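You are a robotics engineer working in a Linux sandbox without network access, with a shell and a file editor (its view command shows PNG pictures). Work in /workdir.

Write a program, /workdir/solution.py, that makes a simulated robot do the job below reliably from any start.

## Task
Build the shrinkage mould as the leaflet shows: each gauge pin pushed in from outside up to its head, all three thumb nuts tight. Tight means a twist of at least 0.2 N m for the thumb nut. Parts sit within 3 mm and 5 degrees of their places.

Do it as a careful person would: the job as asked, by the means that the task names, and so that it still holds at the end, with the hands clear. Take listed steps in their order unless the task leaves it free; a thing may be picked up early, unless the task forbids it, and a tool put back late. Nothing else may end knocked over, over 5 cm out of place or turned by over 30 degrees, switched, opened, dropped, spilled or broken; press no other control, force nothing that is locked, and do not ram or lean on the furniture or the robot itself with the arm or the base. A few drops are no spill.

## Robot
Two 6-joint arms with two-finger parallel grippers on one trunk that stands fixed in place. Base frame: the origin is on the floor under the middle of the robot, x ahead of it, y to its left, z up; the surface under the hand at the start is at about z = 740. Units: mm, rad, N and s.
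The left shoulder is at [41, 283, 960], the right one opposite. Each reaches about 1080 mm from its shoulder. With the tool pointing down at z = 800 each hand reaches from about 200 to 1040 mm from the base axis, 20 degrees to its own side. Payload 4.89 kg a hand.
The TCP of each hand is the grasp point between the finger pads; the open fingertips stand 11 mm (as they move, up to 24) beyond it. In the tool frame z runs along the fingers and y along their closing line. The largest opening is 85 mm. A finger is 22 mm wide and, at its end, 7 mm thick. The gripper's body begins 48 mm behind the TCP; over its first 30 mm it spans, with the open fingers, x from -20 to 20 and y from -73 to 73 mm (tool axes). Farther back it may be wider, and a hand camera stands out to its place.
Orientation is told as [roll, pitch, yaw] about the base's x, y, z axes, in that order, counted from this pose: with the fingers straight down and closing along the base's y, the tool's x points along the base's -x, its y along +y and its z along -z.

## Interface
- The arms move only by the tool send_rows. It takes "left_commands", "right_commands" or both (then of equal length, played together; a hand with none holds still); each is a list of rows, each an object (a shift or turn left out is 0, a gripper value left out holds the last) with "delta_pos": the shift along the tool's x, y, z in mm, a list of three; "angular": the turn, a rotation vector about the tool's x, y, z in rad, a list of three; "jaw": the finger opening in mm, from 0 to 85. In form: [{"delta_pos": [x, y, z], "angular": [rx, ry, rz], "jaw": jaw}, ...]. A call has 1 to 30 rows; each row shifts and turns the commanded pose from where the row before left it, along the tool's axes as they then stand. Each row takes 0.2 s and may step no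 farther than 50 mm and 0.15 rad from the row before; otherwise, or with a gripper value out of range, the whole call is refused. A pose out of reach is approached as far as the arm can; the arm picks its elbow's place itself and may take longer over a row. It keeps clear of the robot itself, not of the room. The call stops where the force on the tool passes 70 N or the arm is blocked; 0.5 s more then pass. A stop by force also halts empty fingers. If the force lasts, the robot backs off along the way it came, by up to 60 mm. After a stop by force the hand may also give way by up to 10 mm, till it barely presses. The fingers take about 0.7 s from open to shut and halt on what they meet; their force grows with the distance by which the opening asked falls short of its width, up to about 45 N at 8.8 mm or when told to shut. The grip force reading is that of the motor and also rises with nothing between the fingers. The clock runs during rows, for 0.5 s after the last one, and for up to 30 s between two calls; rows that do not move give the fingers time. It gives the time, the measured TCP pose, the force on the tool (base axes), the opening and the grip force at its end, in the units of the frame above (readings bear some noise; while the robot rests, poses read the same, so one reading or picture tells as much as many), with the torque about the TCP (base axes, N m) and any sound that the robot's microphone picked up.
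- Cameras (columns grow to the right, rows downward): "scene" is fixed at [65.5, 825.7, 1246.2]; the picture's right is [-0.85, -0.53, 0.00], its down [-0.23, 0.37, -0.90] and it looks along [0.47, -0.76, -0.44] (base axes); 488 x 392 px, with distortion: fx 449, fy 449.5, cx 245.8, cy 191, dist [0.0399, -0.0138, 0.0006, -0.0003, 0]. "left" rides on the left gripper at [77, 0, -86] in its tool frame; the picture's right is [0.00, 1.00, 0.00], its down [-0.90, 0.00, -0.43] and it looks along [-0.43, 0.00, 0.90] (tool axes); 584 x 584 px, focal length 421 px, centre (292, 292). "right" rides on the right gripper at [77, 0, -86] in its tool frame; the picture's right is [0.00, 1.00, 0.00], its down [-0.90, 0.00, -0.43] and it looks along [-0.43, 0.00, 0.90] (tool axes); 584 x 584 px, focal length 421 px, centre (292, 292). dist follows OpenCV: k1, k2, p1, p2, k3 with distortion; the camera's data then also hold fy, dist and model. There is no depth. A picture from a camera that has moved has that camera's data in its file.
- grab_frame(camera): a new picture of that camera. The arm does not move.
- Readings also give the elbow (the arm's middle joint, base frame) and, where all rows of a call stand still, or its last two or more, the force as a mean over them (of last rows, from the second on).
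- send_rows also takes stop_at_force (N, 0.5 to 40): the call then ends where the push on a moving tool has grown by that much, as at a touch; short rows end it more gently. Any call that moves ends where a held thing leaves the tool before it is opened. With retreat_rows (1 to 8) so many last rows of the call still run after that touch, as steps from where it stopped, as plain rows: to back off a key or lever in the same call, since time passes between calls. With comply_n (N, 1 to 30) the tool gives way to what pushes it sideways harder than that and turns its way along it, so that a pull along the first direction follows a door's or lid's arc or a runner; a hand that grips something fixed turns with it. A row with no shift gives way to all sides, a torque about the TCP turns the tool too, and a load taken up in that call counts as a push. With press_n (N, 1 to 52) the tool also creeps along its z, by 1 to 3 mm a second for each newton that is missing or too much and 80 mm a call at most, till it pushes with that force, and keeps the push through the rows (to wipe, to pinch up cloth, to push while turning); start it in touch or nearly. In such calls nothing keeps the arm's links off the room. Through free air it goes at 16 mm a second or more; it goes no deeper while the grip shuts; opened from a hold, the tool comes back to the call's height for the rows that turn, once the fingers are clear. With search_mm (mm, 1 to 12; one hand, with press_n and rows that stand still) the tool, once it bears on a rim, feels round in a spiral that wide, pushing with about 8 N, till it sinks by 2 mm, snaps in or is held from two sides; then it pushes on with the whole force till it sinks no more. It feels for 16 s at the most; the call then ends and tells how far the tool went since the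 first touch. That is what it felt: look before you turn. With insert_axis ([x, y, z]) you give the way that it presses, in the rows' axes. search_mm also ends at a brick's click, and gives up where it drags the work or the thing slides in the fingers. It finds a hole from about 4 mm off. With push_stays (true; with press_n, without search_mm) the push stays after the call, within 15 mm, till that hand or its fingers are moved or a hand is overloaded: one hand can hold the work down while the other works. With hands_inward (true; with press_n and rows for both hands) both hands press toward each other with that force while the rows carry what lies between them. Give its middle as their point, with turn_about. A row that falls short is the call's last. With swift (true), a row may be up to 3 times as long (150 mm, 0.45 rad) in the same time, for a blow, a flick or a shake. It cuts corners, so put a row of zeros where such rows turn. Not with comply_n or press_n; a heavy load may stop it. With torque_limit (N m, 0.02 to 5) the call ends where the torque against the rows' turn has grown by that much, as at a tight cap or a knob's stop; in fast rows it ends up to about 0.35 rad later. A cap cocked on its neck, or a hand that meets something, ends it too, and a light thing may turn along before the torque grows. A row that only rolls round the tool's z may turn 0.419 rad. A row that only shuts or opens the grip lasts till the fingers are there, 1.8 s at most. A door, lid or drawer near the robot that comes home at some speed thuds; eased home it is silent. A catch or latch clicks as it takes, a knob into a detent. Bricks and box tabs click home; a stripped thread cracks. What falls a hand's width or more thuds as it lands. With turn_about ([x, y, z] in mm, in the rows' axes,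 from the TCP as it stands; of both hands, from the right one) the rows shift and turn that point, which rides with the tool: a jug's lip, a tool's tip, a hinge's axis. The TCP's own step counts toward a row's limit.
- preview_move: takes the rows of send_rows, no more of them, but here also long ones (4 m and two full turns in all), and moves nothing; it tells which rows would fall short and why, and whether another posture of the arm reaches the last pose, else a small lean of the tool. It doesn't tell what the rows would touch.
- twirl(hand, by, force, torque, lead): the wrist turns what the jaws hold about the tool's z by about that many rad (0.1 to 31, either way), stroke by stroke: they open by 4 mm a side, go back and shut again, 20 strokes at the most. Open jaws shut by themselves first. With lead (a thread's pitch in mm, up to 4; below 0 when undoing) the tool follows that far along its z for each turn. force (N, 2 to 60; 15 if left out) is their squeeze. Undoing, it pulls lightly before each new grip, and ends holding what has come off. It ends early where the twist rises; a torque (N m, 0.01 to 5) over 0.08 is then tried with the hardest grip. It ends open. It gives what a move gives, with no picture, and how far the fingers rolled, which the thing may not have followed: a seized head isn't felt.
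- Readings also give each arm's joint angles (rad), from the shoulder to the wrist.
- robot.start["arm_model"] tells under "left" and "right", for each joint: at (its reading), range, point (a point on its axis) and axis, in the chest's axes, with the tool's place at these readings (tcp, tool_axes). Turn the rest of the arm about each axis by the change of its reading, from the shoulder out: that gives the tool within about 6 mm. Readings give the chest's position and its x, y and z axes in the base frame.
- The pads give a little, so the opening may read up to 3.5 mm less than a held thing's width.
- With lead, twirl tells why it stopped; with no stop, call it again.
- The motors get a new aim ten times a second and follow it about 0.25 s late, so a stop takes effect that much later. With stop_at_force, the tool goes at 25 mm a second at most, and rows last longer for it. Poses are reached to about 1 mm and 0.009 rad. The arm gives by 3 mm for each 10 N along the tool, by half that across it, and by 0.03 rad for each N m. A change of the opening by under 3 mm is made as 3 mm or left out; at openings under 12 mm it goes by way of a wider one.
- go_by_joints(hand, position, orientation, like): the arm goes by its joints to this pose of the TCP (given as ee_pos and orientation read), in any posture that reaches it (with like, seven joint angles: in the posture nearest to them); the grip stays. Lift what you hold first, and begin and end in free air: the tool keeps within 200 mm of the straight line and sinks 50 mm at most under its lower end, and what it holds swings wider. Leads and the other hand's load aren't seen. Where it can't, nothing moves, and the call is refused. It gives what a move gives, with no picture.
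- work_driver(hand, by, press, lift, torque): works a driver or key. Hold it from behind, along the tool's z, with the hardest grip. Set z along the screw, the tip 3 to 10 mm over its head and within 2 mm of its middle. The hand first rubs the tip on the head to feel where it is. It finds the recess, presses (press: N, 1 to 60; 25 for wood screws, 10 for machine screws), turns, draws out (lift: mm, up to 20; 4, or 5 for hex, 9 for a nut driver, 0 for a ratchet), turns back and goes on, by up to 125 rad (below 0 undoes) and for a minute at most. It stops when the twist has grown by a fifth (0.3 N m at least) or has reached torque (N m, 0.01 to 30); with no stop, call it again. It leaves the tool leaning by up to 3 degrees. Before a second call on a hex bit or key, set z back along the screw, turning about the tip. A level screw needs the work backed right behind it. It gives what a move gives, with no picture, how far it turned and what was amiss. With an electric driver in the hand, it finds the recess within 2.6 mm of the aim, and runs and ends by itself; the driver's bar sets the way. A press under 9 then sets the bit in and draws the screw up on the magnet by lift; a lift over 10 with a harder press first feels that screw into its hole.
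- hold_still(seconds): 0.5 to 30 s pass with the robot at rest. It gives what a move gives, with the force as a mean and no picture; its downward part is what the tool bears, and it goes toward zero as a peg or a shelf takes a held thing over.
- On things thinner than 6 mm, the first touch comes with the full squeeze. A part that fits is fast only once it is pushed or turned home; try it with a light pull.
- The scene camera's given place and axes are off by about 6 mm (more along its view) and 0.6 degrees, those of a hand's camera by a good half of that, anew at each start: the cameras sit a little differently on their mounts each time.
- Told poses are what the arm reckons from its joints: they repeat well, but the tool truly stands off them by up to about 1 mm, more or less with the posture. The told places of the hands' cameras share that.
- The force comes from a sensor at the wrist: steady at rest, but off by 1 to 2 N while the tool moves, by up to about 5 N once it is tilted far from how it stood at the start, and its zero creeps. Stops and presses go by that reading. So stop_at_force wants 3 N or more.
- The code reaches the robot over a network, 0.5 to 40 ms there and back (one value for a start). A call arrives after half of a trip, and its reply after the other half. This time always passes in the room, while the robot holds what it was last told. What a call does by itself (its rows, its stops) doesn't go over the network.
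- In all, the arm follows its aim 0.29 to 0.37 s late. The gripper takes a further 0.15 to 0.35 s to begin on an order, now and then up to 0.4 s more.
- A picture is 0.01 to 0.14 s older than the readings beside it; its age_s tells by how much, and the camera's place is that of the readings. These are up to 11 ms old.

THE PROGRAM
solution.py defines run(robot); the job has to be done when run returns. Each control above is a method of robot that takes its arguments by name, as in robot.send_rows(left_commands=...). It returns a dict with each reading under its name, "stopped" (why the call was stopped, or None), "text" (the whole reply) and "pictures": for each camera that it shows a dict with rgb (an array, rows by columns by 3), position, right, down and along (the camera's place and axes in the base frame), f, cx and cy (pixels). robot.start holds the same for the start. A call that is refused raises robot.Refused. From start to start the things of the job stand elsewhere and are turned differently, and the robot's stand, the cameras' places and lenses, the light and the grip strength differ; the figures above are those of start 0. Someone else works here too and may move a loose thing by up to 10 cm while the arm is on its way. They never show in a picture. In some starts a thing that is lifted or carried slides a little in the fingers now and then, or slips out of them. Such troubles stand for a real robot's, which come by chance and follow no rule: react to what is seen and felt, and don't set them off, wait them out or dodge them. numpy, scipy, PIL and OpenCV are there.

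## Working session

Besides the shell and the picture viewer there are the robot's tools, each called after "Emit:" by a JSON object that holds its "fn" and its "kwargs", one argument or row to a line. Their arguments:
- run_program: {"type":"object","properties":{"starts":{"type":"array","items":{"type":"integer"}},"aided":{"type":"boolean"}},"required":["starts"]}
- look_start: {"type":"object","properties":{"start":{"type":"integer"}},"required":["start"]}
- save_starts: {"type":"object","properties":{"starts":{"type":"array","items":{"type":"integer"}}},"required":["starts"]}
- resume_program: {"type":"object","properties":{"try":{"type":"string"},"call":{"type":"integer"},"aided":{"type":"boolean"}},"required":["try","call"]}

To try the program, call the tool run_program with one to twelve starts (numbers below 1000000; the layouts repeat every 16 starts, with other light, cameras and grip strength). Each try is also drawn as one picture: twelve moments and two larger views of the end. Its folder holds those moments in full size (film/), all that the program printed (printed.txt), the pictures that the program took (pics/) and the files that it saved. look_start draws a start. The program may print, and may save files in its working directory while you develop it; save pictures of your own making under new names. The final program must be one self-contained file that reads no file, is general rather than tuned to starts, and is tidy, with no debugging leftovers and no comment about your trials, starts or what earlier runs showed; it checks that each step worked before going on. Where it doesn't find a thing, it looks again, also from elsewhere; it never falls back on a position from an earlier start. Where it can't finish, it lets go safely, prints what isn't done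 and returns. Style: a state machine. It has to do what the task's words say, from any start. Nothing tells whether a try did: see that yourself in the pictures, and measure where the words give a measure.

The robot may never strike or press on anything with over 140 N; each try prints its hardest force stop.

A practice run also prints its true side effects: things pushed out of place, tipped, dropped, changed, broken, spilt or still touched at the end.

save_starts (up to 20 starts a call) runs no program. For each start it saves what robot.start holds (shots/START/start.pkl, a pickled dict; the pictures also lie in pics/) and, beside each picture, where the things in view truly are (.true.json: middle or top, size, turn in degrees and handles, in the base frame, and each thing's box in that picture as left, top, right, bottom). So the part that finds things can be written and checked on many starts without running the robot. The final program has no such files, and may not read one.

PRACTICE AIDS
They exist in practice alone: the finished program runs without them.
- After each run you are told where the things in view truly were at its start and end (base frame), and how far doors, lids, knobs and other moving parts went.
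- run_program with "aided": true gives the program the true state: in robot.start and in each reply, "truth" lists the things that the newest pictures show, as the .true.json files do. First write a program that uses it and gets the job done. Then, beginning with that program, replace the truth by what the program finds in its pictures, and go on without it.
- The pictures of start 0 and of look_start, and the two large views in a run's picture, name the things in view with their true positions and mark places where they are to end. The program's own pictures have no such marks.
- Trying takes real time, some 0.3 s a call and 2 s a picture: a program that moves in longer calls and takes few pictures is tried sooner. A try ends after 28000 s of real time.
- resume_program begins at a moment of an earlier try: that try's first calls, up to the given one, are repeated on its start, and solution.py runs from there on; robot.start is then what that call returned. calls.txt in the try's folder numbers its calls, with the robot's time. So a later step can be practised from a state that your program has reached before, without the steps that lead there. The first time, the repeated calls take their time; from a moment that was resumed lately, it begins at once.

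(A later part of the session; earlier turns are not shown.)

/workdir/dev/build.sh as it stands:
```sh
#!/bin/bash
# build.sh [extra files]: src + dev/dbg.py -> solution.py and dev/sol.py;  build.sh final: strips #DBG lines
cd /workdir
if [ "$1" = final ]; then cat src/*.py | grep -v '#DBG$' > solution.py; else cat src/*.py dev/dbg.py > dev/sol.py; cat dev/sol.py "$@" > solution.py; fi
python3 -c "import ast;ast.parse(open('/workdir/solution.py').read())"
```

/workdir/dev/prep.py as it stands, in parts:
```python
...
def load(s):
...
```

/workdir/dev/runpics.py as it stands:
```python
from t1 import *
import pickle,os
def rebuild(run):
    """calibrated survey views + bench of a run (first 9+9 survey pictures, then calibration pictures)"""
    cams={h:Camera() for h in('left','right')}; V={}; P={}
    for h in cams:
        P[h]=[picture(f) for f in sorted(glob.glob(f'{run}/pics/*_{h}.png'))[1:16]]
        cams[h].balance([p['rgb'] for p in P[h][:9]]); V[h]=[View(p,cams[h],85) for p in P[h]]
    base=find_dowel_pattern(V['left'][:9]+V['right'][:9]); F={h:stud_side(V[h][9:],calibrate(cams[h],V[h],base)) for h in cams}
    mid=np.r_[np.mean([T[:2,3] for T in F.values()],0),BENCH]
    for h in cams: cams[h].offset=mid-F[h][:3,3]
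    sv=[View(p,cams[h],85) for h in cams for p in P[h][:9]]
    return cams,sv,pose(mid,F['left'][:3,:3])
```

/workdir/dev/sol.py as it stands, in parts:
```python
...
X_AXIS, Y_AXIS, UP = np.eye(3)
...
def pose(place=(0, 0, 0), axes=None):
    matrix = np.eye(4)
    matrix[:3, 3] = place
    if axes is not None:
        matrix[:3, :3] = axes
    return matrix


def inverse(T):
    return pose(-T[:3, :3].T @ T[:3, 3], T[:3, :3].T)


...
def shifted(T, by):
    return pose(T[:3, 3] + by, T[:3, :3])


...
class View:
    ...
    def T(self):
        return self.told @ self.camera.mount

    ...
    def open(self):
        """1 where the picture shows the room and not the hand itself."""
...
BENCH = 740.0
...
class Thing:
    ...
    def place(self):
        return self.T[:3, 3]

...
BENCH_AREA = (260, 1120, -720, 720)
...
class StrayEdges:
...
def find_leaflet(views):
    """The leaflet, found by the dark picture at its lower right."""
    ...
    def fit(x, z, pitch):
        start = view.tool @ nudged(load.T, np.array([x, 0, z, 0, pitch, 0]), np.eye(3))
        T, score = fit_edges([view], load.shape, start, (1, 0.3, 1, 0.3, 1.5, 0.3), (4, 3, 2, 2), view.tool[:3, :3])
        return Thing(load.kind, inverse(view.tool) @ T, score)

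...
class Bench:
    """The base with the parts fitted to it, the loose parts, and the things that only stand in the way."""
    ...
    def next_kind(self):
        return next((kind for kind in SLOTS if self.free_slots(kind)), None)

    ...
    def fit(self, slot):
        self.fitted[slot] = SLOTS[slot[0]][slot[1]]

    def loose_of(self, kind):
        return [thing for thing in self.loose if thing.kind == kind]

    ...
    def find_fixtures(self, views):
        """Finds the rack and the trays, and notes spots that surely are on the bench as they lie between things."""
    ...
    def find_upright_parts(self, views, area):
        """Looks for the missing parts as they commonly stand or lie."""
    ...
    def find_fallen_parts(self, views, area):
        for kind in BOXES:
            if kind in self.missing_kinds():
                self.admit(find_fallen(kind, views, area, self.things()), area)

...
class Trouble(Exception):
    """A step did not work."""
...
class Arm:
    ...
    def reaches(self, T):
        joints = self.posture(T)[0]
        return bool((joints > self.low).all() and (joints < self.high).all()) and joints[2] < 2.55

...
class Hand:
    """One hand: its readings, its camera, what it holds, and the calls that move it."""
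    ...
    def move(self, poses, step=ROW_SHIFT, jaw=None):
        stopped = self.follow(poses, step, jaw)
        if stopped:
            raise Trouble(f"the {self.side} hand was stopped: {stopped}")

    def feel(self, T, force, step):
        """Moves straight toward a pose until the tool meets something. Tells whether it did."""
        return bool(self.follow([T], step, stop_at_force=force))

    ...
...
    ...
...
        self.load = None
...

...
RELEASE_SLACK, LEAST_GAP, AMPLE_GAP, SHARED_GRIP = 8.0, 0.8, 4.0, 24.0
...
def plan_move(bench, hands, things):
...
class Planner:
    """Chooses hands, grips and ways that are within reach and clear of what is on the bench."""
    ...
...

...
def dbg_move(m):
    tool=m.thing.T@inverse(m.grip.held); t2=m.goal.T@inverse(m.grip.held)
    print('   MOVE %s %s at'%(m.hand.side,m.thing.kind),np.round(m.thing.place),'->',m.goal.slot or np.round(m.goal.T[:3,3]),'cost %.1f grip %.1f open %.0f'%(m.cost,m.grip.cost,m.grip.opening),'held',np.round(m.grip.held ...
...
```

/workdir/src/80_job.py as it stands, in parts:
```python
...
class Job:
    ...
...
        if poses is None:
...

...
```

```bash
def closings_for(thing):
    """The lines along which the fingers may shut on a thing: direction, middle, width and cost."""
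    origin, half = np.zeros(3), thing.shape.solids[0].half
    if thing.kind == "frame":
        lines = [(Y_AXIS, origin, 55.0, 0), (Y_AXIS, 25 * Y_AXIS, 4.8, 6), (Y_AXIS, -25 * Y_AXIS, 4.8, 6)]
    elif thing.kind in BOXES:
        lines = [(axis, origin, 2 * h, 0) for axis, h in zip(np.eye(3), half) if 2 * h < OPEN]
    else:
        spokes = [about(X_AXIS, roll) @ Y_AXIS for roll in range(0, 180, 20)]
        lines = [(y, origin, 2 * half[0], 12 * abs(y @ thing.T[2, :3])) for y in spokes]
        lines += [(X_AXIS, 16.5 * X_AXIS, 48.0, 7)] if thing.kind == "pin" else []
    return [(sign * y, *rest) for y, *rest in lines for sign in (1, -1) if abs(y @ thing.T[2, :3]) < 0.66]


def grips_for(thing):
    """The ways to take a thing as it lies, the handiest first."""
    choices, down, grips = GRIP_CHOICES[thing.kind], -thing.T[2, :3], []
    if is_upright_round(thing):
        choices = choices._replace(along={0: 0})
    for y, middle, width, line_cost in closings_for(thing):
        lengthwise = X_AXIS if abs(y[0]) < 0.5 else Y_AXIS
        straight = max((s * a for a in (lengthwise, cross(y, lengthwise)) for s in (1, -1)), key=lambda a: a @ down)
        for lean, lean_cost in choices.lean.items():
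            z = about(y, lean) @ straight
            axes = np.column_stack([cross(y, z), y, z])
            for (along, a), (depth, b) in itertools.product(choices.along.items(), choices.depth.items()):
                held = inverse(pose(middle + along * lengthwise + (depth - fingertip(width)) * z, axes))
                cost = line_cost + lean_cost + a + b
                grips += [Grip(cost + c, held, width, width + slack, cost < 5) for slack, c in choices.slack.items()]
    return sorted(grips, key=lambda grip: grip.cost)


def lifted(T, points, level):
    """The pose, raised as far as it takes to bring all these points of it above a level."""
    return shifted(T, UP * max(0.0, level - carry(T, points)[:, 2].min()))


def entry_of(kind, goal):
    """The pose from which a part goes straight to its goal, if not from above."""
    return goal.T @ pose((-ENTRY["pin"] - 6, 0, 0)) if kind == "pin" and goal.slot else goal.T


def rolled_for(grip, T):
    """A lying round part's pose, rolled about its axis so that the tool that holds it points down."""
    roll = math.atan2(-T[2, 2], -T[2, 1]) - math.atan2(grip.held[2, 2], grip.held[2, 1])
    return T @ pose(axes=turn(roll * X_AXIS))


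def lying_rest(thing):
    """How a thing lies on a bare top with the same side down as now."""
    axes = about(Y_AXIS, 6 if thing.kind == "nut" else 0) if thing.kind in ROUND else levelled(thing.T)[:3, :3]
    return pose(-UP * (thing.shape.skin @ axes[2]).min(), axes)


def plan_move(bench, hands, things):
    """The best next move for any of these things: into its slot or, failing that, toward a handier pose."""
    for plan in (Planner.into_slot, Planner.onto_its_foot, Planner.into_other_hand, Planner.into_the_open):
        best = None
        for thing in things:
            best = plan(Planner(bench, thing), hands, thing, best.cost if best else np.inf) or best
        if best:
            return best
    return None


class Planner:
    """Chooses hands, grips and ways that are within reach and clear of what is on the bench."""

    def __init__(self, bench, without=None):
        self.bench, self.without = bench, without
        self.bodies, self.ceiling = bench.bodies(without), bench.ceiling()

    # ----- what a pose costs

    def gap(self, hand, T, points, limit):
        links = hand.arm.posture(T)[1]
        return min(self.bodies.clearance(carry(T, points), limit),
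                   self.bodies.clearance(links, LINK_RADIUS + limit) - LINK_RADIUS)

    def strain(self, hand, thing, grip, T, openings):
        """The cost of holding a thing in this pose and of hovering over that, or None where the hand can't."""
        tool = T @ inverse(grip.held)
        lowest = min(tool[2, 3] - 27, (thing.shape.skin @ T[2, :3]).min() + T[2, 3])
        above = shifted(tool, UP * max(0.0, self.ceiling - lowest))
        if tool[2, 2] > -0.3 or not (hand.arm.reaches(tool) and hand.arm.reaches(above)):
            return None
        gap = AMPLE_GAP
        for opening in openings:
            points = gripper_skin(round(opening))
            least = self.gap(hand, tool, points, AMPLE_GAP)
            if least < LEAST_GAP:
                return None
            if least < gap:
                gap = min(gap, 2 * least, self.gap(hand, shifted(tool, 3 * UP), points, AMPLE_GAP))
        if any(self.gap(hand, shifted(tool, rise * UP), gripper_skin(round(openings[0])), 1) < 0.5 for rise in (12, 30)):
            return None
        _, _, bend, _, _, spin = hand.arm.posture(above)[0]
        awkward = 6 * max(0.7 - bend, 0) + 3 * max(abs(spin) - 2.5, 0) + 0.1 * abs(spin) + 4 * (1 + tool[2, 2]) ** 2
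        return AMPLE_GAP - gap + awkward

    def taking(self, hand, thing, grip):
        strain = self.strain(hand, thing, grip, thing.T, (grip.opening, grip.width))
        tool = thing.T @ inverse(grip.held)
        return None if strain is None else strain + turned(hand.aim, tool) / 200 + apart(hand.aim, tool) / 600

    def putting(self, hand, thing, grip, goal):
        if goal.slot and (not grip.sound or thing.kind == "nut" and grip.held[2, 0] < 0.999):
            return None
        poses = (goal.T, entry_of("pin", goal)) if goal.slot and thing.kind == "pin" else (goal.T,)
        strains = [self.strain(hand, thing, grip, T, (grip.width + RELEASE_SLACK,)) for T in poses]
        return None if None in strains else max(strains)

    def best_goal(self, hand, thing, grip, goals):
        """The cheapest of the goals for a thing in this grip, or None."""
        best = None
        for goal in goals:
            if best and goal.cost >= best.cost - 0.3:
                break
            if thing.kind in ROUND and abs(goal.T[2, 0]) < 0.5:
                goal = goal._replace(T=rolled_for(grip, goal.T))
            cost = self.putting(hand, thing, grip, goal) if goal.T[2, :3] @ grip.held[2, :3] < -0.3 else None
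            if cost is not None and (best is None or goal.cost + cost < best.cost):
                best = goal._replace(cost=goal.cost + cost)
        return best

    def best_move(self, hands, thing, goals, bound, grips=None):
        """The cheapest way to take a thing and bring it to one of the goals, if that costs less than the bound."""
        best, goal_of = None, {}
        for grip in (grips_for(thing) if grips is None else grips) if goals else ():
            if grip.cost >= bound - 1.0:
                break
            for hand in hands:
                key = hand.side, grip.held.tobytes()
                taking = self.taking(hand, thing, grip) if goal_of.get(key, True) else None
                if taking is not None and grip.cost + taking < bound:
                    if key not in goal_of:
                        goal_of[key] = self.best_goal(hand, thing, grip, goals)
                    if goal_of[key] and grip.cost + taking + goal_of[key].cost < bound:
                        bound = grip.cost + taking + goal_of[key].cost
                        best = Move(bound, hand, thing, grip, goal_of[key])
        return best

    # ----- where a part may go

    def slot_goals(self, thing):
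        """All the poses in which a part is right in a free slot that no stray part lies in."""
        strays = bodies_of([t for t in self.bench.loose if t is not self.without and self.bench.lies_on_base(t)])
        started, goals = self.bench.started_slot(thing), []
        ways = HALF_TURNS if thing.kind in BOXES else [pose()]
        if thing.kind == "nut":
            ways = [pose(axes=about(X_AXIS, roll)) for roll in range(0, 360, 30)]
        for slot in [started] if started else self.bench.free_slots(thing.kind):
            T = self.bench.slot_pose(slot)
            if strays is None or all(strays.clearance(carry(shifted(T, rise * UP), thing.shape.skin), 2) > 1
                                     for rise in (0, 30)):
                goals += [Goal(0.0, T @ way, slot) for way in ways]
        return goals

    def rest_goals(self, thing, rest, toward, room):
        """Poses for a thing at the roomy spots of the bench that lie most on its way to a place."""
        others, grid, spots = bodies_of(self.bench.things(self.without)), self.bench.spots, []
        free = others.distances(grid + 12 * UP).min(0)
        detour = sum(np.linalg.norm(grid - place, axis=1) for place in (thing.place, toward, toward))
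        for index in np.argsort(0.7 * detour - 4 * np.minimum(free, 110)):
            if free[index] > room + 15 and all(np.linalg.norm(grid[index] - spot) > 70 for spot in spots):
                spots.append(grid[index])
                poses = [level_pose(*grid[index], yaw) @ rest for yaw in range(0, 360, 30)]
                yield [Goal(0.3 * len(spots), T) for T in poses if others.clearance(carry(T, thing.shape.skin), room) >= room]

    def foot_goals(self, hands, thing):
        """Places where a thing can be put down the right way up, and from where it can go on into a slot."""
        goals = []
        for here in self.rest_goals(thing, RESTS[thing.kind], self.bench.base[:3, 3], 25):
            there = Thing(thing.kind, here[0].T) if here else None
            if there and self.best_move(hands, there, self.slot_goals(there), 9):
                goals += here
            if len(goals) >= 30:
                break
        flipped = [goal._replace(T=goal.T @ HALF_TURNS[2]) for goal in goals if thing.kind in BOXES]
        return sorted(goals + flipped, key=lambda goal: goal.cost)

    def open_goals(self, thing):
        """Places between the arms where a thing can be laid down as it is, with room all round."""
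        spots = itertools.islice(filter(None, self.rest_goals(thing, lying_rest(thing), self.meeting(), 30)), 8)
        return [goal for here in spots for goal in here if apart(goal.T, thing.T) > 60]

    def meeting(self):
        """A place over the bench that both hands reach well."""
        return np.array([np.clip(self.bench.spots[:, 0].mean(), 560, 680), 0, self.ceiling + 55])

    # ----- the kinds of move

    def into_slot(self, hands, thing, bound):
        if thing.kind == "pin" and abs(thing.T[2, 0]) > 1e-6 and not self.bench.started_slot(thing):
            return None
        return self.best_move(hands, thing, self.slot_goals(thing), bound)

    def onto_its_foot(self, hands, thing, bound):
        return self.best_move(hands, thing, self.foot_goals(hands, thing), bound)

    def into_other_hand(self, hands, thing, bound):
        """A wall that lies flat is taken across its height and held out, half turned up, for the other hand."""
        best = None
        for grip in grips_for(thing) if thing.kind == "wall" else ():
            if grip.width > 20 and abs(grip.held[2, 1]) > 0.999 and abs(abs(grip.held[0, 3]) - SHARED_GRIP) < 1:
                for hand in hands:
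                    goal = Goal(0.0, tool_pose(self.meeting(), roll=-45 * hand.arm.flip[1]) @ grip.held, in_air=True)
                    best = self.best_move([hand], thing, [goal], best.cost if best else bound, [grip]) or best
        return best

    def into_the_open(self, hands, thing, bound):
        return self.best_move(hands, thing, self.open_goals(thing), bound)

    def taking_over(self, hand, giver):
        """The grip with which a hand takes a wall out of the other one."""
        wall = giver.pose @ giver.load.T
        tool = tool_pose(wall[:3, 3], roll=-45 * hand.arm.flip[1])
        straight = np.rint(tool[:3, :3].T @ wall[:3, :3])
        aside = SHARED_GRIP * np.sign(giver.load.T[0, 3])
        return Grip(0.0, pose((-aside, 0, fingertip(10) - 7), straight), 10.0, 30.0, True)

    def onward(self, hands, hand, grip, slots):
        """The best move for the part that a hand holds: into a slot if it may, or else down onto the bench."""
        thing, grip = Thing(hand.load.kind, hand.pose @ hand.load.T), grip._replace(held=hand.load.T)
        for goals in (lambda: self.slot_goals(thing) if slots else [], lambda: self.foot_goals(hands, thing),
                      lambda: self.open_goals(thing)):
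            goal = self.best_goal(hand, thing, grip, goals())
            if goal:
                return Move(goal.cost, hand, thing, grip, goal)
        return None

    # ----- the way there

    def route(self, hand, B, jaw=None):
        """Poses that lead the hand up, across and down to B, or None."""
        points = np.vstack([hand.outline(jaw), gripper_skin(20)[::4]])
        A, (start, end) = hand.aim, (lifted(T, points, self.ceiling) for T in (hand.aim, B))
        if not (hand.arm.reaches(B) and hand.arm.reaches(end)):
            return None
        needed = min(self.gap(hand, T, points, 10) for T in (start, end)) - 1
        for pull, rise in ((0, 0), (0, 35), (70, 20), (150, 20), (260, 40), (150, 200)):
            detour = [shifted(T, (-min(pull, max(T[0, 3] - 450, 0)), 0, rise)) for T in (start, end)] if rise else []
            stations = [start, *detour, end]
            across = [T for a, b in itertools.pairwise(stations) for T in hand.arm.way(a, b)]
            if all(hand.arm.reaches(T) for T in across) and all(self.gap(hand, T, points, 10) > needed for T in across):
                return ([start] if apart(A, start) > 1 else []) + across + ([B] if apart(end, B) > 0 else [])
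        return None
EOF
cat > src/80_job.py <<'EOF'


# --------------------------------------------------------------------------- the job

SURVEY_LEVEL = 1045.0
SURVEY = ((470, 340, 10), (470, 110, 10), (640, 200, 8), (780, 25, 0), (830, 150, 0), (850, 330, 0), (850, 520, 0),
          (670, 540, 8), (450, 540, 10))
LOOKOUTS = ((0, 25, 0), (0, 15, 25), (0, 15, -25), (40, -10, 0), (70, 25, 0), (-40, -10, 0), (-70, 25, 0),
            (0, -5, 0), (0, -25, 0), (60, -25, 0), (-60, -25, 0), (0, -15, 20), (0, -15, -20))
PARKING = (400, 660, 1060)
MOST_SETBACKS, MOST_REVIEWS, SEARCH_REACH = 12, 3, 210
NUT_PITCH, NUT_TORQUE = 1.25, 0.35


def aimed_at(place, distance, yaw, pitch, roll):
    """The tool's pose that has a place in the clear upper middle of its camera's picture."""
    T = tool_pose((0, 0, 0), yaw, pitch, roll)
    return shifted(T, place - carry(T @ CAMERA_IN_TOOL, (0, -0.13 * distance, distance)))


class Job:
    """The state machine. Each state is a method that does one step, checks it, and gives the next state."""

    def __init__(self, robot):
        self.hands = [Hand(robot, side) for side in ("left", "right")]
        self.failures = (Trouble, robot.Refused)
        self.bench, self.move, self.busy = Bench(), None, self.hands[1]
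        self.setbacks, self.reviews, self.trouble_spot = 0, 0, None

    def run(self):
        state = self.survey
        while state:
            dbg(f"[{state.__name__}]")  #DBG
            try:
                state = state()
            except self.failures as trouble:
                print(f"{state.__name__}: {trouble}")
                dbg('TROUBLE', self.busy.side, self.busy.pose[:3, 3], self.busy.width, self.busy.clock)  #DBG
                self.setbacks += 1
                if self.trouble_spot is None:
                    self.trouble_spot = np.r_[self.busy.pose[:2, 3], BENCH]
                state = self.recover if self.setbacks < MOST_SETBACKS else self.finish

    # ----- moving and looking

    def park(self, hand):
        poses = Planner(self.bench).route(hand, tool_pose(PARKING * hand.arm.flip), OPEN)
        if poses is None:
            raise Trouble(f"the {hand.side} hand has no clear way out")
        hand.move(poses, jaw=OPEN)

    def travel(self, hand, T, jaw=None):
        """Takes a hand to a pose over the top of everything, with the other hand out of the way."""
        if self.busy is not hand:
            self.park(self.busy)
        self.busy = hand
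        poses = Planner(self.bench).route(hand, T, jaw)
        if poses is None:
            raise Trouble(f"the {hand.side} hand has no clear way")
        hand.move(poses, jaw=jaw)

    def hover(self, hand, T):
        return lifted(T, np.vstack([hand.outline(), gripper_skin(20)]), self.bench.ceiling())

    def views_of(self, hand, place, count, distances):
        """Views of a place from several sides. Each setback starts them from another side."""
        views, planner, first = [], Planner(self.bench), 2 * (self.setbacks // 2) % len(LOOKOUTS)
        for angles in LOOKOUTS[first:] + LOOKOUTS[:first]:
            for T in (aimed_at(place, distance, *angles) for distance in distances):
                if len(views) < count and planner.gap(hand, T, hand.outline(OPEN), 25) >= 25 and planner.route(hand, T):
                    self.travel(hand, T, OPEN)
                    views.append(hand.look())
                    break
        return views

    def look_twice(self, hand, hover):
        """A view from beside a hovering pose, and one from that pose itself."""
        planner, views = Planner(self.bench), []
        beside = [shifted(hover, about(UP, heading(hover)) @ (x, y, 10)) for x in (-35, 20) for y in (-65, 65)]
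        beside = sorted(beside[:2], key=lambda T: apart(T, hand.aim)) + beside[2:]
        clear = (T for T in beside if planner.gap(hand, T, hand.outline(OPEN), 9) >= 9 and planner.route(hand, T))
        for T in (next(clear, shifted(hover, 25 * UP)), hover):
            self.travel(hand, T, OPEN)
            views.append(hand.look())
        return views

    def nearest_hand(self, place):
        return self.busy if abs(place[1]) < 150 else self.hands[0 if place[1] > 0 else 1]

    # ----- getting to know the bench

    def survey(self):
        """Looks over the whole bench."""
        pictures, new = {hand: [] for hand in self.hands}, self.bench.spots is None
        offset = 25.0 * (self.setbacks % 3) * np.array([-1, 1, -1])
        for hand in self.hands:
            for x, y, pitch in SURVEY:
                T = tool_pose((offset + (x, y, SURVEY_LEVEL)) * hand.arm.flip, 0, pitch)
                if Planner(self.bench).route(hand, T):
                    self.travel(hand, T, OPEN)
                    pictures[hand].append(hand.picture())
        if new:
            self.get_bearings(pictures)
        views = [View(picture, hand.camera, OPEN) for hand in self.hands for picture in pictures[hand]]
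        if new:
            self.bench.fixtures = find_leaflet(views) or self.bench.fixtures
            self.bench.find_upright_parts(views, BENCH_AREA)
            self.bench.find_fixtures(views)
            self.bench.find_fallen_parts(views, BENCH_AREA)
        else:
            self.bench.take_stock(views, BENCH_AREA)
        dbg_things(self.bench)  #DBG
        return self.choose

    def get_bearings(self, pictures):
        """Finds the base, and learns from its dowels how each camera sits and how the arms differ."""
        views, found = {}, []
        for hand in self.hands:
            hand.camera.balance([picture["rgb"] for picture in pictures[hand]])
            views[hand] = [View(picture, hand.camera, OPEN) for picture in pictures[hand]]
        everything = sum(views.values(), [])
        base, self.bench.fixtures = find_dowel_pattern(everything), find_leaflet(everything)
        if base is None or not self.bench.fixtures:
            raise Trouble("the base or the leaflet is not to be seen")
        for hand in reversed(self.hands):
            close = self.views_of(hand, base[:3, 3], 6, (260, 320, 380))
            seen = calibrate(hand.camera, views[hand] + close, base)
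            if seen is None:
                raise Trouble(f"the {hand.side} camera could not be calibrated")
            found.append(stud_side(close, seen))
            dbg(hand.side, len(close), found[-1][:3, 3], heading(found[-1]), hand.camera.mount[:3, 3])  #DBG
        if turned(*found) > 3 or apart(*found) > 8:
            raise Trouble("the cameras don't agree about the base")
        self.bench.base = pose(np.r_[np.mean([T[:2, 3] for T in found], axis=0), BENCH], found[0][:3, :3])
        for hand, T in zip(reversed(self.hands), found):
            hand.allow_for(self.bench.base[:3, 3] - T[:3, 3])

    # ----- taking a part

    def choose(self):
        """Picks the next part in the leaflet's order, strays on the base first."""
        kind, self.trouble_spot = self.bench.next_kind(), None
        if kind is None:
            return self.review
        things = self.bench.loose_of(kind)
        strays = [thing for thing in things if self.bench.lies_on_base(thing)]
        self.move = plan_move(self.bench, self.hands, strays) or plan_move(self.bench, self.hands, things)
        if self.move is None:
            self.trouble_spot = things[self.setbacks % len(things)].place if things else self.bench.base[:3, 3]
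            raise Trouble(f"no {kind} can be taken")
        dbg_move(self.move)  #DBG
        return self.inspect

    def inspect(self):
        """Looks closely at the chosen part, and plans the move anew from where it truly is."""
        _, hand, thing, grip, goal = self.move
        views = self.look_twice(hand, self.hover(hand, thing.T @ inverse(grip.held)))
        blockers = bodies_of(self.bench.things(thing))
        seen = seen_again(thing, views, blockers, (7, 5, 3, 2, 2))
        dbg_draw('inspect', views, [seen or thing])  #DBG
        if seen is None or refit(seen, views[-1:], blockers, (2,)).score < 0.7 * seen.score:
            self.bench.loose.remove(thing)
            self.trouble_spot = thing.place
            raise Trouble(f"the {thing.kind} is not where it was")
        dbg('   seen %.2f' % seen.score, seen.place - thing.place, 'yaw %.2f rise %.1f z %.1f' % (heading(seen.T) - heading(thing.T), math.degrees(math.asin(np.clip(seen.T[2, 0], -1, 1))), seen.place[2] - BENCH))  #DBG
        thing.T = settled(seen, self.bench.bodies(thing)).T
        same = Planner(self.bench, thing).into_slot([hand], thing, np.inf) if goal.slot else None
        self.move = same or plan_move(self.bench, self.hands, [thing])
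        if self.move is None:
            raise Trouble(f"the {thing.kind} can't be taken")
        dbg_move(self.move)  #DBG
        if self.move.hand is hand:
            return self.pick
        self.setbacks += 1
        return self.inspect if self.setbacks < MOST_SETBACKS else self.finish

    def pick(self):
        _, hand, thing, grip, _ = self.move
        tool, started = thing.T @ inverse(grip.held), self.bench.started_slot(thing)
        self.travel(hand, self.hover(hand, tool), grip.opening)
        hand.move([shifted(tool, 45 * UP)])
        if not hand.feel(shifted(tool, 5 * UP), 6, 5):
            hand.feel(tool, 5, 2.5)
        if apart(hand.aim, tool) > 2:
            raise Trouble(f"the fingers met something on their way to the {thing.kind}")
        hand.take(thing, grip)
        self.bench.loose.remove(thing)
        if started and self.move.goal.slot:
            return self.push_home if thing.kind == "pin" else self.tighten
        hand.move([shifted(hand.aim, 3 * UP), shifted(hand.aim, 10 * UP), self.hover(hand, hand.aim)], 15)
        return self.carry

    # ----- bringing it to its place

    def carry(self):
        """Brings the held part over its goal, and sees how it sits in the fingers and where the mould is."""
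        _, hand, thing, grip, goal = self.move
        self.travel(hand, self.hover(hand, entry_of(thing.kind, goal) @ inverse(hand.load.T)))
        view = self.look_at_load()
        if goal.in_air:
            return self.hand_over
        if not goal.slot:
            return self.put_down
        sound = hand.load.score > 0.3 and self.is_sound(hand.load, grip)
        in_base = inverse(self.bench.base) @ goal.T
        if not (sound and self.bench.place_base([view], [Thing(thing.kind, view.tool @ hand.load.T)])):
            raise Trouble("the mould is not where it was" if sound else f"the {thing.kind} has shifted in the fingers")
        self.move = self.move._replace(goal=goal._replace(T=self.bench.base @ in_base))
        return {"pin": self.start_pin, "nut": self.start_nut}.get(thing.kind, self.seat)

    def is_sound(self, load, grip):
        """Whether the held part can still go into its slot as it now sits in the fingers."""
        if load.kind == "nut":
            return np.hypot(*load.T[:2, 3]) < 1.5 and load.T[2, 0] > 0.998
        now = grip._replace(held=load.T)
        return Planner(self.bench).putting(self.move.hand, load, now, self.move.goal) is not None

    def look_at_load(self):
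        hand = self.move.hand
        view = hand.look()
        hand.load = seen_in_hand(hand.load, view)
        dbg_draw('carry', [view], [Thing(hand.load.kind, view.tool @ hand.load.T), self.bench], 1)  #DBG
        return view

    def tool_at(self, T):
        return T @ inverse(self.move.hand.load.T)

    def short_of_goal(self):
        """How far the held part still has to go: a pin along itself, anything else downward."""
        _, hand, thing, _, goal = self.move
        rest = (goal.T - hand.pose @ hand.load.T)[:3, 3]
        dbg('   rest', rest, hand.force)  #DBG
        return rest @ (goal.T[:3, 0] if thing.kind == "pin" and goal.slot else -UP)

    def is_home(self):
        """Whether the held part is all the way in. If it seems not, it may just have slid in the fingers."""
        if self.short_of_goal() > 1.5:
            self.look_at_load()
        return self.short_of_goal() < 1.8

    def lower(self, free, force):
        """Brings the held part down to its goal, feeling its way over the last part."""
        hand, tool = self.move.hand, self.tool_at(self.move.goal.T)
        hand.move([self.hover(hand, tool), shifted(tool, (free + 6) * UP)], 25)
        hand.feel(shifted(tool, -2.5 * UP), force, 2)

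    def let_go(self, hand):
        hand.release(RELEASE_SLACK)
        hand.move([shifted(hand.aim, 8 * UP), self.hover(hand, shifted(hand.aim, 8 * UP))], 25)

    def put_down(self):
        _, hand, thing, _, goal = self.move
        self.lower(8, 4)
        self.short_of_goal()  #DBG
        self.bench.loose.append(Thing(thing.kind, goal.T))
        self.let_go(hand)
        self.setbacks += 1
        if self.setbacks >= MOST_SETBACKS:
            return self.finish
        return self.choose if self.trouble_spot is None else self.search

    def hand_over(self):
        """The other hand takes the held wall across its thickness, so that it can stand it up."""
        giver, planner = self.move.hand, Planner(self.bench)
        hand = self.busy = next(other for other in self.hands if other is not giver)
        grip, wall = planner.taking_over(hand, giver), Thing("wall", giver.pose @ giver.load.T)
        before = pose((0, 0, -75))
        self.travel(hand, wall.T @ inverse(grip.held) @ before, grip.opening)
        view = hand.look()
        fingers = Bodies([solid.placed(giver.pose) for solid in finger_solids(40) + HAND_SOLIDS])
        T, score = fit_edges([view], wall.shape, wall.T, (1, 1, 1, 1, 1, 1), (5, 3, 2), blockers=fingers)
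        dbg('   handed %.2f' % score, (T - wall.T)[:3, 3], turned(T, wall.T)); dbg_draw('over', [view], [Thing('wall', T)], 1)  #DBG
        tool = T @ inverse(grip.held)
        if score > 0.3:
            hand.move([tool @ before, tool @ pose((0, 0, -35))], 15)
        if score <= 0.3 or hand.feel(tool, 5, 5):
            raise Trouble("the wall can't be taken over")
        hand.take(Thing("wall", T), grip)
        giver.release(20)
        giver.move([giver.aim @ before], 15)
        self.park(giver)
        self.move = planner.onward(self.hands, hand, grip, slots=True)
        if self.move is None:
            raise Trouble("there is no place for the wall")
        dbg_move(self.move)  #DBG
        return self.carry

    def seat(self):
        """Sets a wall or a block on its dowels, or the frame on its studs."""
        _, hand, thing, _, _ = self.move
        self.lower(ENTRY[thing.kind], 12)
        if not self.is_home():
            hand.press(15, search_mm=3)
            if not self.is_home():
                raise Trouble(f"the {thing.kind} does not go down")
        self.let_go(hand)
        return self.check

    def start_pin(self):
        """Brings the held pin down in front of its hole."""
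        _, hand, _, _, goal = self.move
        tool = self.tool_at(entry_of("pin", goal))
        hand.move([self.hover(hand, tool), shifted(tool, 25 * UP)], 25)
        if hand.feel(tool, 6, 5):
            raise Trouble("something is in the way of the pin")
        self.look_at_load()
        hand.move([self.tool_at(entry_of("pin", goal))], 3)
        return self.push_home

    def push_home(self):
        _, hand, _, _, goal = self.move
        start, way = hand.aim, goal.T[:3, 0]
        hand.feel(shifted(start, way * (self.short_of_goal() + 3)), 15, 2)
        if not self.is_home():
            hand.press(25, search_mm=4, insert_axis=(way @ hand.aim[:3, :3]).tolist())
            if not self.is_home():
                hand.move([shifted(hand.aim, -way * max(ENTRY["pin"] + 6 - self.short_of_goal(), 0))], 5)
                raise Trouble("the pin does not go in")
        self.let_go(hand)
        return self.check

    def start_nut(self):
        """Sets the held nut on its stud."""
        self.lower(ENTRY["nut"], 4)
        if not 2 < self.short_of_goal() < ENTRY["nut"] + 6:
            raise Trouble("the nut does not sit on its stud")
        return self.tighten

    def tighten(self):
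        _, hand, _, _, goal = self.move
        held, hand.load = hand.load.T, None
        for _ in range(5):
            stopped = hand.call("twirl", hand=hand.side, by=31, torque=NUT_TORQUE, lead=NUT_PITCH)
            dbg('   twirled', (hand.pose @ held - goal.T)[:3, 3], hand.force)  #DBG
            if stopped:
                break
        self.let_go(hand)
        return self.check

    def check(self):
        """Sees whether the part that was just let go sits in its slot."""
        _, hand, thing, _, goal = self.move
        view = hand.look()
        seen = refit(Thing(thing.kind, goal.T), [view], bodies_of(self.bench.things()))
        dbg('   check %.2f' % seen.score, (inverse(goal.T) @ seen.T)[:3, 3], '%.1f' % turned(goal.T, seen.T), 'clock %.0f' % hand.clock); dbg_draw('check', [view], [seen], 1)  #DBG
        if seen.score < LEAST_SCORE[thing.kind] or not sits_in(seen.T, thing.kind, goal.T):
            raise Trouble(f"the {thing.kind} is not seen in its place")
        self.bench.fit(goal.slot)
        self.setbacks = 0
        return self.choose

    # ----- after a trouble

    def recover(self):
        """Gets the hands clear. A part that is still held is put down, to be taken afresh."""
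        for hand in self.hands:
            hand.confirm_load()
        if any(hand.load for hand in self.hands if hand is not self.busy):
            idle, self.busy = self.busy, next(hand for hand in self.hands if hand is not self.busy)
            idle.release(RELEASE_SLACK)
            idle.move([idle.aim @ pose((0, 0, -75))], 15)
            self.park(idle)
        hand = self.busy
        if hand.load is None:
            self.let_go(hand)
            return self.survey if self.bench.spots is None else self.search
        hand.move([self.hover(hand, shifted(hand.aim, UP))], 15)
        move = Planner(self.bench).onward(self.hands, hand, self.move.grip, slots=False)
        if move is None:
            hand.set_down_here()
            return self.recover
        self.move = move
        dbg_move(self.move)  #DBG
        return self.carry

    def search(self):
        """Looks round the place of a trouble, and over the whole bench if a part is still missing."""
        spot = np.r_[self.trouble_spot[:2], BENCH + 10]
        views = self.views_of(self.nearest_hand(spot), spot, 4, (330, 280, 400))
        area = (spot[:2, None] + (-SEARCH_REACH, SEARCH_REACH)).ravel()
        self.bench.take_stock(views, area)
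        dbg_draw('search', views, self.bench.things(), 1)  #DBG
        return self.survey if self.bench.missing_kinds() else self.choose

    # ----- the end

    def review(self):
        """Looks the finished mould over."""
        return self.finish

    def finish(self):
        """Lets go of what is held, takes the hands clear, and tells what isn't done."""
        for hand in self.hands:
            try:
                if hand.load:
                    hand.set_down_here()
                    self.let_go(hand)
                self.park(hand)
            except self.failures as trouble:
                print(f"finish: {trouble}")
        undone = [f"{len(self.bench.free_slots(kind))} x {kind}" for kind in SLOTS if self.bench.free_slots(kind)]
        print("Not done: " + ", ".join(undone) if undone else "The mould is built.")
        dbg('clock %.0f cpu %.0f' % (self.busy.clock, time.process_time()))  #DBG
        return None


def run(robot):
    Job(robot).run()
EOF
python3 - <<'EOF'
p='/workdir/src/60_arms.py'; s=open(p).read()
s=s.replace('''        self.force, self.text = np.array(force), reply["text"]
''','''        self.force, self.text = np.array(force), reply["text"]
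        self.clock = reply["clock"]  #DBG

    def allow_for(self, offset):
        """From now on, corrects this arm's told places by an offset."""
        self.camera.offset, self.bias = self.camera.offset + offset, self.bias + offset
        self.aim = shifted(self.aim, offset)
''')
s=s.replace('''        return reply["stopped"]

    def rows''','''        if self.load and ("left the tool" in (reply["stopped"] or "") or self.width < SHUT):
            raise Trouble(f"the {self.load.kind} slipped out of the fingers")
        return reply["stopped"]

    def rows''')
s=s.replace('''    def picture(self):''','''    def take(self, thing, grip):
        """Shuts the fingers on a thing, and checks that they stand as wide as it is."""
        tool = self.aim
        self.set_jaw(0)
        dbg('   width', self.width, self.force, self.pose[:3, 3] - tool[:3, 3])  #DBG
        if not max(grip.width - 4, SHUT) < self.width < grip.width + 2.5:
            self.set_jaw(grip.opening)
            raise Trouble(f"the fingers did not shut on the {thing.kind}")
        self.load, self.gripping = Thing(thing.kind, inverse(tool) @ thing.T), True

    def release(self, slack):
        """Opens the fingers a little, if they are shut on anything."""
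        self.load = None
        if self.gripping:
            self.gripping = False
            self.set_jaw(min(self.width + slack, OPEN))

    def confirm_load(self):
        """Forgets the held part if the fingers have shut on nothing."""
        load, self.load = self.load, None
        if load:
            self.set_jaw(0)
            self.load = load if self.width > SHUT else None

    def set_down_here(self):
        """Lowers the held part until it touches something, and lets it go."""
        lowest = carry(self.aim, self.outline())[:, 2].min()
        self.feel(shifted(self.aim, UP * (BENCH - 3 - lowest)), 4, 5)
        self.release(8)

    def picture(self):''')
s=s.replace("self.load, self.bias = None, np.zeros(3)","self.load, self.gripping, self.bias = None, False, np.zeros(3)")
s=s.replace("ROW_SHIFT, ROW_TURN, MOST_ROWS, OPEN = 48.0, 0.14, 30, 85","ROW_SHIFT, ROW_TURN, MOST_ROWS, OPEN, SHUT = 48.0, 0.14, 30, 85, 1.2")
s=s.replace("        dbg('   look-aim', view.tool[:3, 3] - self.aim[:3, 3], turn_of(view.tool[:3, :3] @ self.aim[:3, :3].T) * 1e3)  #DBG\n","")
open(p,'w').write(s)
p='/workdir/dev/dbg.py'; s=open(p).read()
s=s.replace("t2=m.goal@inverse","t2=m.goal.T@inverse").replace("m.slot or np.round(m.goal[:3,3])","m.goal.slot or np.round(m.goal.T[:3,3])")
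s=s.replace("    f='d%03d_%s.jpg'%(DBG['n'],name); cv2.imwrite(f,np.hstack(ims),[1,88])","    if len(ims)==4: ims=[np.vstack(ims[:2]),np.vstack(ims[2:])]\n    f='d%03d_%s.jpg'%(DBG['n'],name); cv2.imwrite(f,np.hstack(ims),[1,88])")
open(p,'w').write(s)
EOF
dev/build.sh && cat dev/prep.py && python3 -c "
import pickle; s=pickle.load(open('/workdir/shots/0/start.pkl','rb')); print(s.keys())"
```

```text
from t1 import *
import pickle
def load(s):
    cams={h:Camera() for h in('right','left')}; V={}
    for h in cams:
        P=[picture(f) for f in sorted(glob.glob(f'runs/005_start{s}/pics/*_{h}.png'))[1:]]
        cams[h].balance([p['rgb'] for p in P[:6]]); V[h]=[View(p,cams[h],85) for p in P]
    sv=V['right'][:6]+V['left'][:6]
    base=find_dowel_pattern(sv)
    for h in cams: b=calibrate(cams[h],V[h],base)
    return sv,V,Thing('base',stud_side(V['left'][6:],b))
dict_keys(['stopped', 'text', 'clock', 'left_ee_pos', 'left_orientation', 'left_ft_force', 'left_moment', 'left_width', 'left_grasp_force', 'left_joint angles', 'left_elbow', 'right_ee_pos', 'right_orientation', 'right_ft_force', 'right_moment', 'right_width', 'right_grasp_force', 'right_joint angles', 'right_elbow', 'chest position', 'chest axes', 'pictures', 'arm_model'])
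```

```bash
cd /workdir && python3 - <<'EOF'
p='/workdir/src/80_job.py'; s=open(p).read()
s=s.replace('''        hand.move(poses, jaw=OPEN)

    def travel''','''        hand.move(poses, jaw=OPEN)
        self.parked.add(hand)

    def other(self, hand):
        return self.hands[hand is self.hands[0]]

    def travel''')
s=s.replace('''        if self.busy is not hand:
            self.park(self.busy)
        self.busy = hand
''','''        if self.other(hand) not in self.parked and self.other(hand).load is None:
            self.park(self.other(hand))
        self.busy = hand
        self.parked.discard(hand)
''')
s=s.replace("self.bench, self.move, self.busy = Bench(), None, self.hands[1]","self.bench, self.move, self.busy, self.parked = Bench(), None, self.hands[0], set()")
s=s.replace('''        hand = self.busy = next(other for other in self.hands if other is not giver)
''','''        hand = self.other(giver)
''')
s=s.replace('''        if score > 0.3:
            hand.move([tool @ before, tool @ pose((0, 0, -35))], 15)
        if score <= 0.3 or hand.feel(tool, 5, 5):
            raise Trouble("the wall can't be taken over")
        hand.take(Thing("wall", T), grip)
''','''        if score < 0.3:
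            raise Trouble("the wall is not seen in the other hand")
        try:
            hand.move([tool @ before, tool @ pose((0, 0, -35))], 15)
            if hand.feel(tool, 5, 5):
                raise Trouble("the fingers met the wall")
            hand.take(Thing("wall", T), grip)
        except Trouble:
            hand.move([tool @ before], 15)
            raise
''')
s=s.replace('''        if any(hand.load for hand in self.hands if hand is not self.busy):
            idle, self.busy = self.busy, next(hand for hand in self.hands if hand is not self.busy)
            idle.release(RELEASE_SLACK)
            idle.move([idle.aim @ pose((0, 0, -75))], 15)
            self.park(idle)
        hand = self.busy
''','''        hand = self.other(self.busy) if self.other(self.busy).load else self.busy
''')
open(p,'w').write(s)
EOF
dev/build.sh && cat > dev/t4.py <<'EOF'
# offline planner test on run pictures: t4.py S (runs/005) or t4.py runs/006_start12
from prep import *
from runpics import rebuild
st=pickle.load(open('shots/0/start.pkl','rb'))
class R: start=st
hands=[Hand(R,h) for h in('left','right')]
b=Bench()
if sys.argv[1].isdigit(): sv,V,base=load(int(sys.argv[1])); b.base=shifted(base.T,UP*(BENCH-base.place[2]))
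else: cams,sv,b.base=rebuild(sys.argv[1])
b.fixtures=find_leaflet(sv); b.find_upright_parts(sv,BENCH_AREA); b.find_fixtures(sv); b.find_fallen_parts(sv,BENCH_AREA)
pickle.dump((b.base,[(t.kind,t.T) for t in b.loose],[(t.kind,t.T) for t in b.fixtures]),open('/tmp/bench_%s.pkl'%sys.argv[1].replace('/','_'),'wb'))
for i in range(40):
    k=b.next_kind()
    if not k: break
    m=plan_move(b,hands,b.loose_of(k))
    if not m: print('none',k); break
    dbg_move(m); b.loose.remove(m.thing); m.hand.aim=m.hand.pose=m.goal.T@inverse(m.grip.held)
    if m.goal.in_air:
        m.hand.load=Thing(k,m.grip.held); o=hands[m.hand is hands[0]]; P=Planner(b); g=P.taking_over(o,m.hand); m.hand.load=None
        o.aim=o.pose=m.goal.T@inverse(g.held); o.load=Thing(k,g.held); print(o.pose,m.hand.pose,o.arm.reaches(o.pose),sep='\n'); m=P.onward(hands,o,g,True); o.load=None; dbg_move(m)
    if m.goal.slot: b.fit(m.goal.slot)
    else: b.loose.append(Thing(k,m.goal.T))
EOF
python3 dev/t4.py runs/006_start12 2>&1 | cut -c1-170 | tail -62
```

```text
   found frame 0.82 [749.02 195.5  739.77] [0. 0. 1.] yaw -96 None
   found nut 0.87 [852.37 395.52 754.62] [-0.12 -0.    0.99] yaw 9 None
   found nut 0.86 [649.85 346.6  753.98] [-0.08 -0.    1.  ] yaw -44 None
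   found nut 0.85 [661.69 451.25 754.76] [-0.1  0.   1. ] yaw -53 None
   found pin 0.78 [ 642.2  -454.91  748.31] [-0.02 -0.    1.  ] yaw -100 None
   found pin 0.71 [ 606.53 -315.66  747.38] [ 0.05 -0.    1.  ] yaw -66 None
   found pin 0.69 [ 561.29 -166.28  748.22] [-0.09  0.    1.  ] yaw 87 None
   found pin 0.68 [763.18 485.77 748.12] [ 0.03 -0.    1.  ] yaw -100 None
   found pin 0.65 [739.38 357.51 748.82] [-0.09  0.    1.  ] yaw 80 None
   found pin 0.57 [535.57 141.11 754.94] [-0.17 -0.    0.99] yaw -97 None
   found wall 0.90 [ 721.2  -195.05  760.64] [-0. -0.  1.] yaw 2 None
   found wall 0.87 [ 938.24 -334.97  759.76] [-0. -0.  1.] yaw 85 None
   found wall 0.83 [ 862.22 -340.89  767.75] [0. 0. 1.] yaw 90 None
   found block 0.91 [ 842.26 -494.    760.49] [-0.01  0.    1.  ] yaw 134 None
   found block 0.88 [549.7  -31.37 760.16] [-0.  0.  1.] yaw 169 None
   found block 0.88 [ 625.49 -565.67  760.23] [-0. -0.  1.] yaw 11 None
   found block 0.86 [ 630.95 -391.79  759.91] [-0. -0.  1.] yaw 22 None
   found block 0.86 [ 548.08 -577.42  759.99] [-0. -0.  1.] yaw 20 None
   found block 0.85 [ 550.56 -527.47  759.99] [-0.  0.  1.] yaw 142 None
      fallen? wall 0.21 0.81 [ 683.16 -461.96  744.27] [0. 1. 0.] -0.9
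   found wall 0.81 [ 683.16 -461.96  744.27] [0. 1. 0.] yaw 91 None
   MOVE right wall at [ 721. -195.  761.] -> ('wall', 0) cost 0.7 grip 0.0 open 26 held [ 0.   0.  17.5] lean 0/0 cpu 87
   MOVE right wall at [ 862. -341.  768.] -> ('wall', 1) cost 0.9 grip 0.0 open 26 held [ 0.   0.  17.5] lean 0/0 cpu 87
   MOVE right wall at [ 938. -335.  760.] -> ('wall', 2) cost 1.9 grip 0.0 open 26 held [ 0.   0.  17.5] lean 0/0 cpu 87
   MOVE right wall at [ 683. -462.  745.] -> [656.  14. 871.] cost 5.7 grip 4.5 open 56 held [24.   0.  20.2] lean 0/45 cpu 104
[[ -1.     0.     0.   632.  ]
 [  0.     0.71  -0.71  26.65]
 [  0.    -0.71  -0.71 883.09]
 [  0.     0.     0.     1.  ]]
[[ -1.     0.     0.   680.  ]
 [  0.     0.71   0.71   0.  ]
 [  0.     0.71  -0.71 885.  ]
 [  0.     0.     0.     1.  ]]
True
   MOVE left wall at [656.  14. 871.] -> ('wall', 3) cost 0.2 grip 0.0 open 30 held [-24.    0.   17.5] lean 45/0 cpu 104
   MOVE left block at [550. -31. 760.] -> ('block', 0) cost 0.5 grip 0.0 open 34 held [ 0.   0.  18.4] lean 0/0 cpu 104
   MOVE right block at [ 631. -392.  760.] -> ('block', 1) cost 1.0 grip 0.0 open 34 held [ 0.   0.  18.4] lean 0/0 cpu 105
   MOVE right block at [ 625. -566.  760.] -> ('block', 2) cost 1.2 grip 0.0 open 34 held [ 0.   0.  18.4] lean 0/0 cpu 106
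   MOVE right block at [ 842. -494.  760.] -> ('block', 3) cost 1.2 grip 0.0 open 34 held [ 0.   0.  18.4] lean 0/0 cpu 106
   MOVE right block at [ 548. -577.  760.] -> ('block', 4) cost 1.0 grip 0.0 open 34 held [ 0.   0.  18.4] lean 0/0 cpu 106
   MOVE right block at [ 551. -527.  760.] -> ('block', 5) cost 0.9 grip 0.0 open 34 held [ 0.   0.  18.4] lean 0/0 cpu 106
   MOVE left pin at [ 561. -166.  748.] -> ('pin', 3) cost 2.1 grip 0.0 open 29 held [ 6.5  0.  19.3] lean 0/0 cpu 112
   MOVE right pin at [ 642. -455.  748.] -> ('pin', 0) cost 2.2 grip 0.0 open 29 held [ 6.5  0.  19.3] lean 0/0 cpu 115
   MOVE left pin at [739. 358. 748.] -> ('pin', 2) cost 2.3 grip 0.0 open 29 held [ 6.5  0.  19.3] lean 0/0 cpu 145
   MOVE left pin at [763. 486. 748.] -> ('pin', 1) cost 2.1 grip 0.0 open 29 held [ 6.5  0.  19.3] lean 0/0 cpu 173
   MOVE right pin at [536. 141. 755.] -> [560. -55. 748.] cost 6.2 grip 5.0 open 29 held [13.   0.  19.3] lean 10/0 cpu 223
   MOVE right pin at [560. -55. 748.] -> ('pin', 5) cost 1.4 grip 0.0 open 29 held [ 6.5  0.  19.3] lean 0/0 cpu 247
   MOVE right pin at [ 607. -316.  748.] -> [ 651. -225.  748.] cost 10.8 grip 7.0 open 20 held [ 6.  0. 21.] lean 0/0 cpu 277
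   MOVE right pin at [ 651. -225.  748.] -> ('pin', 4) cost 1.2 grip 0.0 open 29 held [-6.5  0.  19.3] lean 0/0 cpu 278
   MOVE left frame at [749. 196. 740.] -> ('frame', 0) cost 0.6 grip 0.0 open 71 held [ 0.   0.  27.2] lean 0/0 cpu 278
   MOVE left nut at [650. 347. 754.] -> [710. 180. 770.] cost 3.1 grip 1.0 open 42 held [ 0.  0. 18.] lean 41/45 cpu 322
   MOVE left nut at [710. 180. 770.] -> ('nut', 1) cost 0.5 grip 0.0 open 42 held [ 0.  0. 18.] lean 0/0 cpu 333
   MOVE left nut at [662. 451. 755.] -> [710. 180. 770.] cost 3.1 grip 1.0 open 42 held [ 0.  0. 18.] lean 40/45 cpu 347
   MOVE left nut at [710. 180. 770.] -> ('nut', 2) cost 0.5 grip 0.0 open 42 held [ 0.  0. 18.] lean 0/0 cpu 350
   MOVE left nut at [852. 396. 755.] -> [685. 155. 770.] cost 4.7 grip 1.0 open 42 held [-0.  0. 18.] lean 38/45 cpu 463
   MOVE right nut at [685. 155. 770.] -> ('nut', 0) cost 0.9 grip 0.0 open 42 held [ 0.  0. 18.] lean 0/0 cpu 464
```

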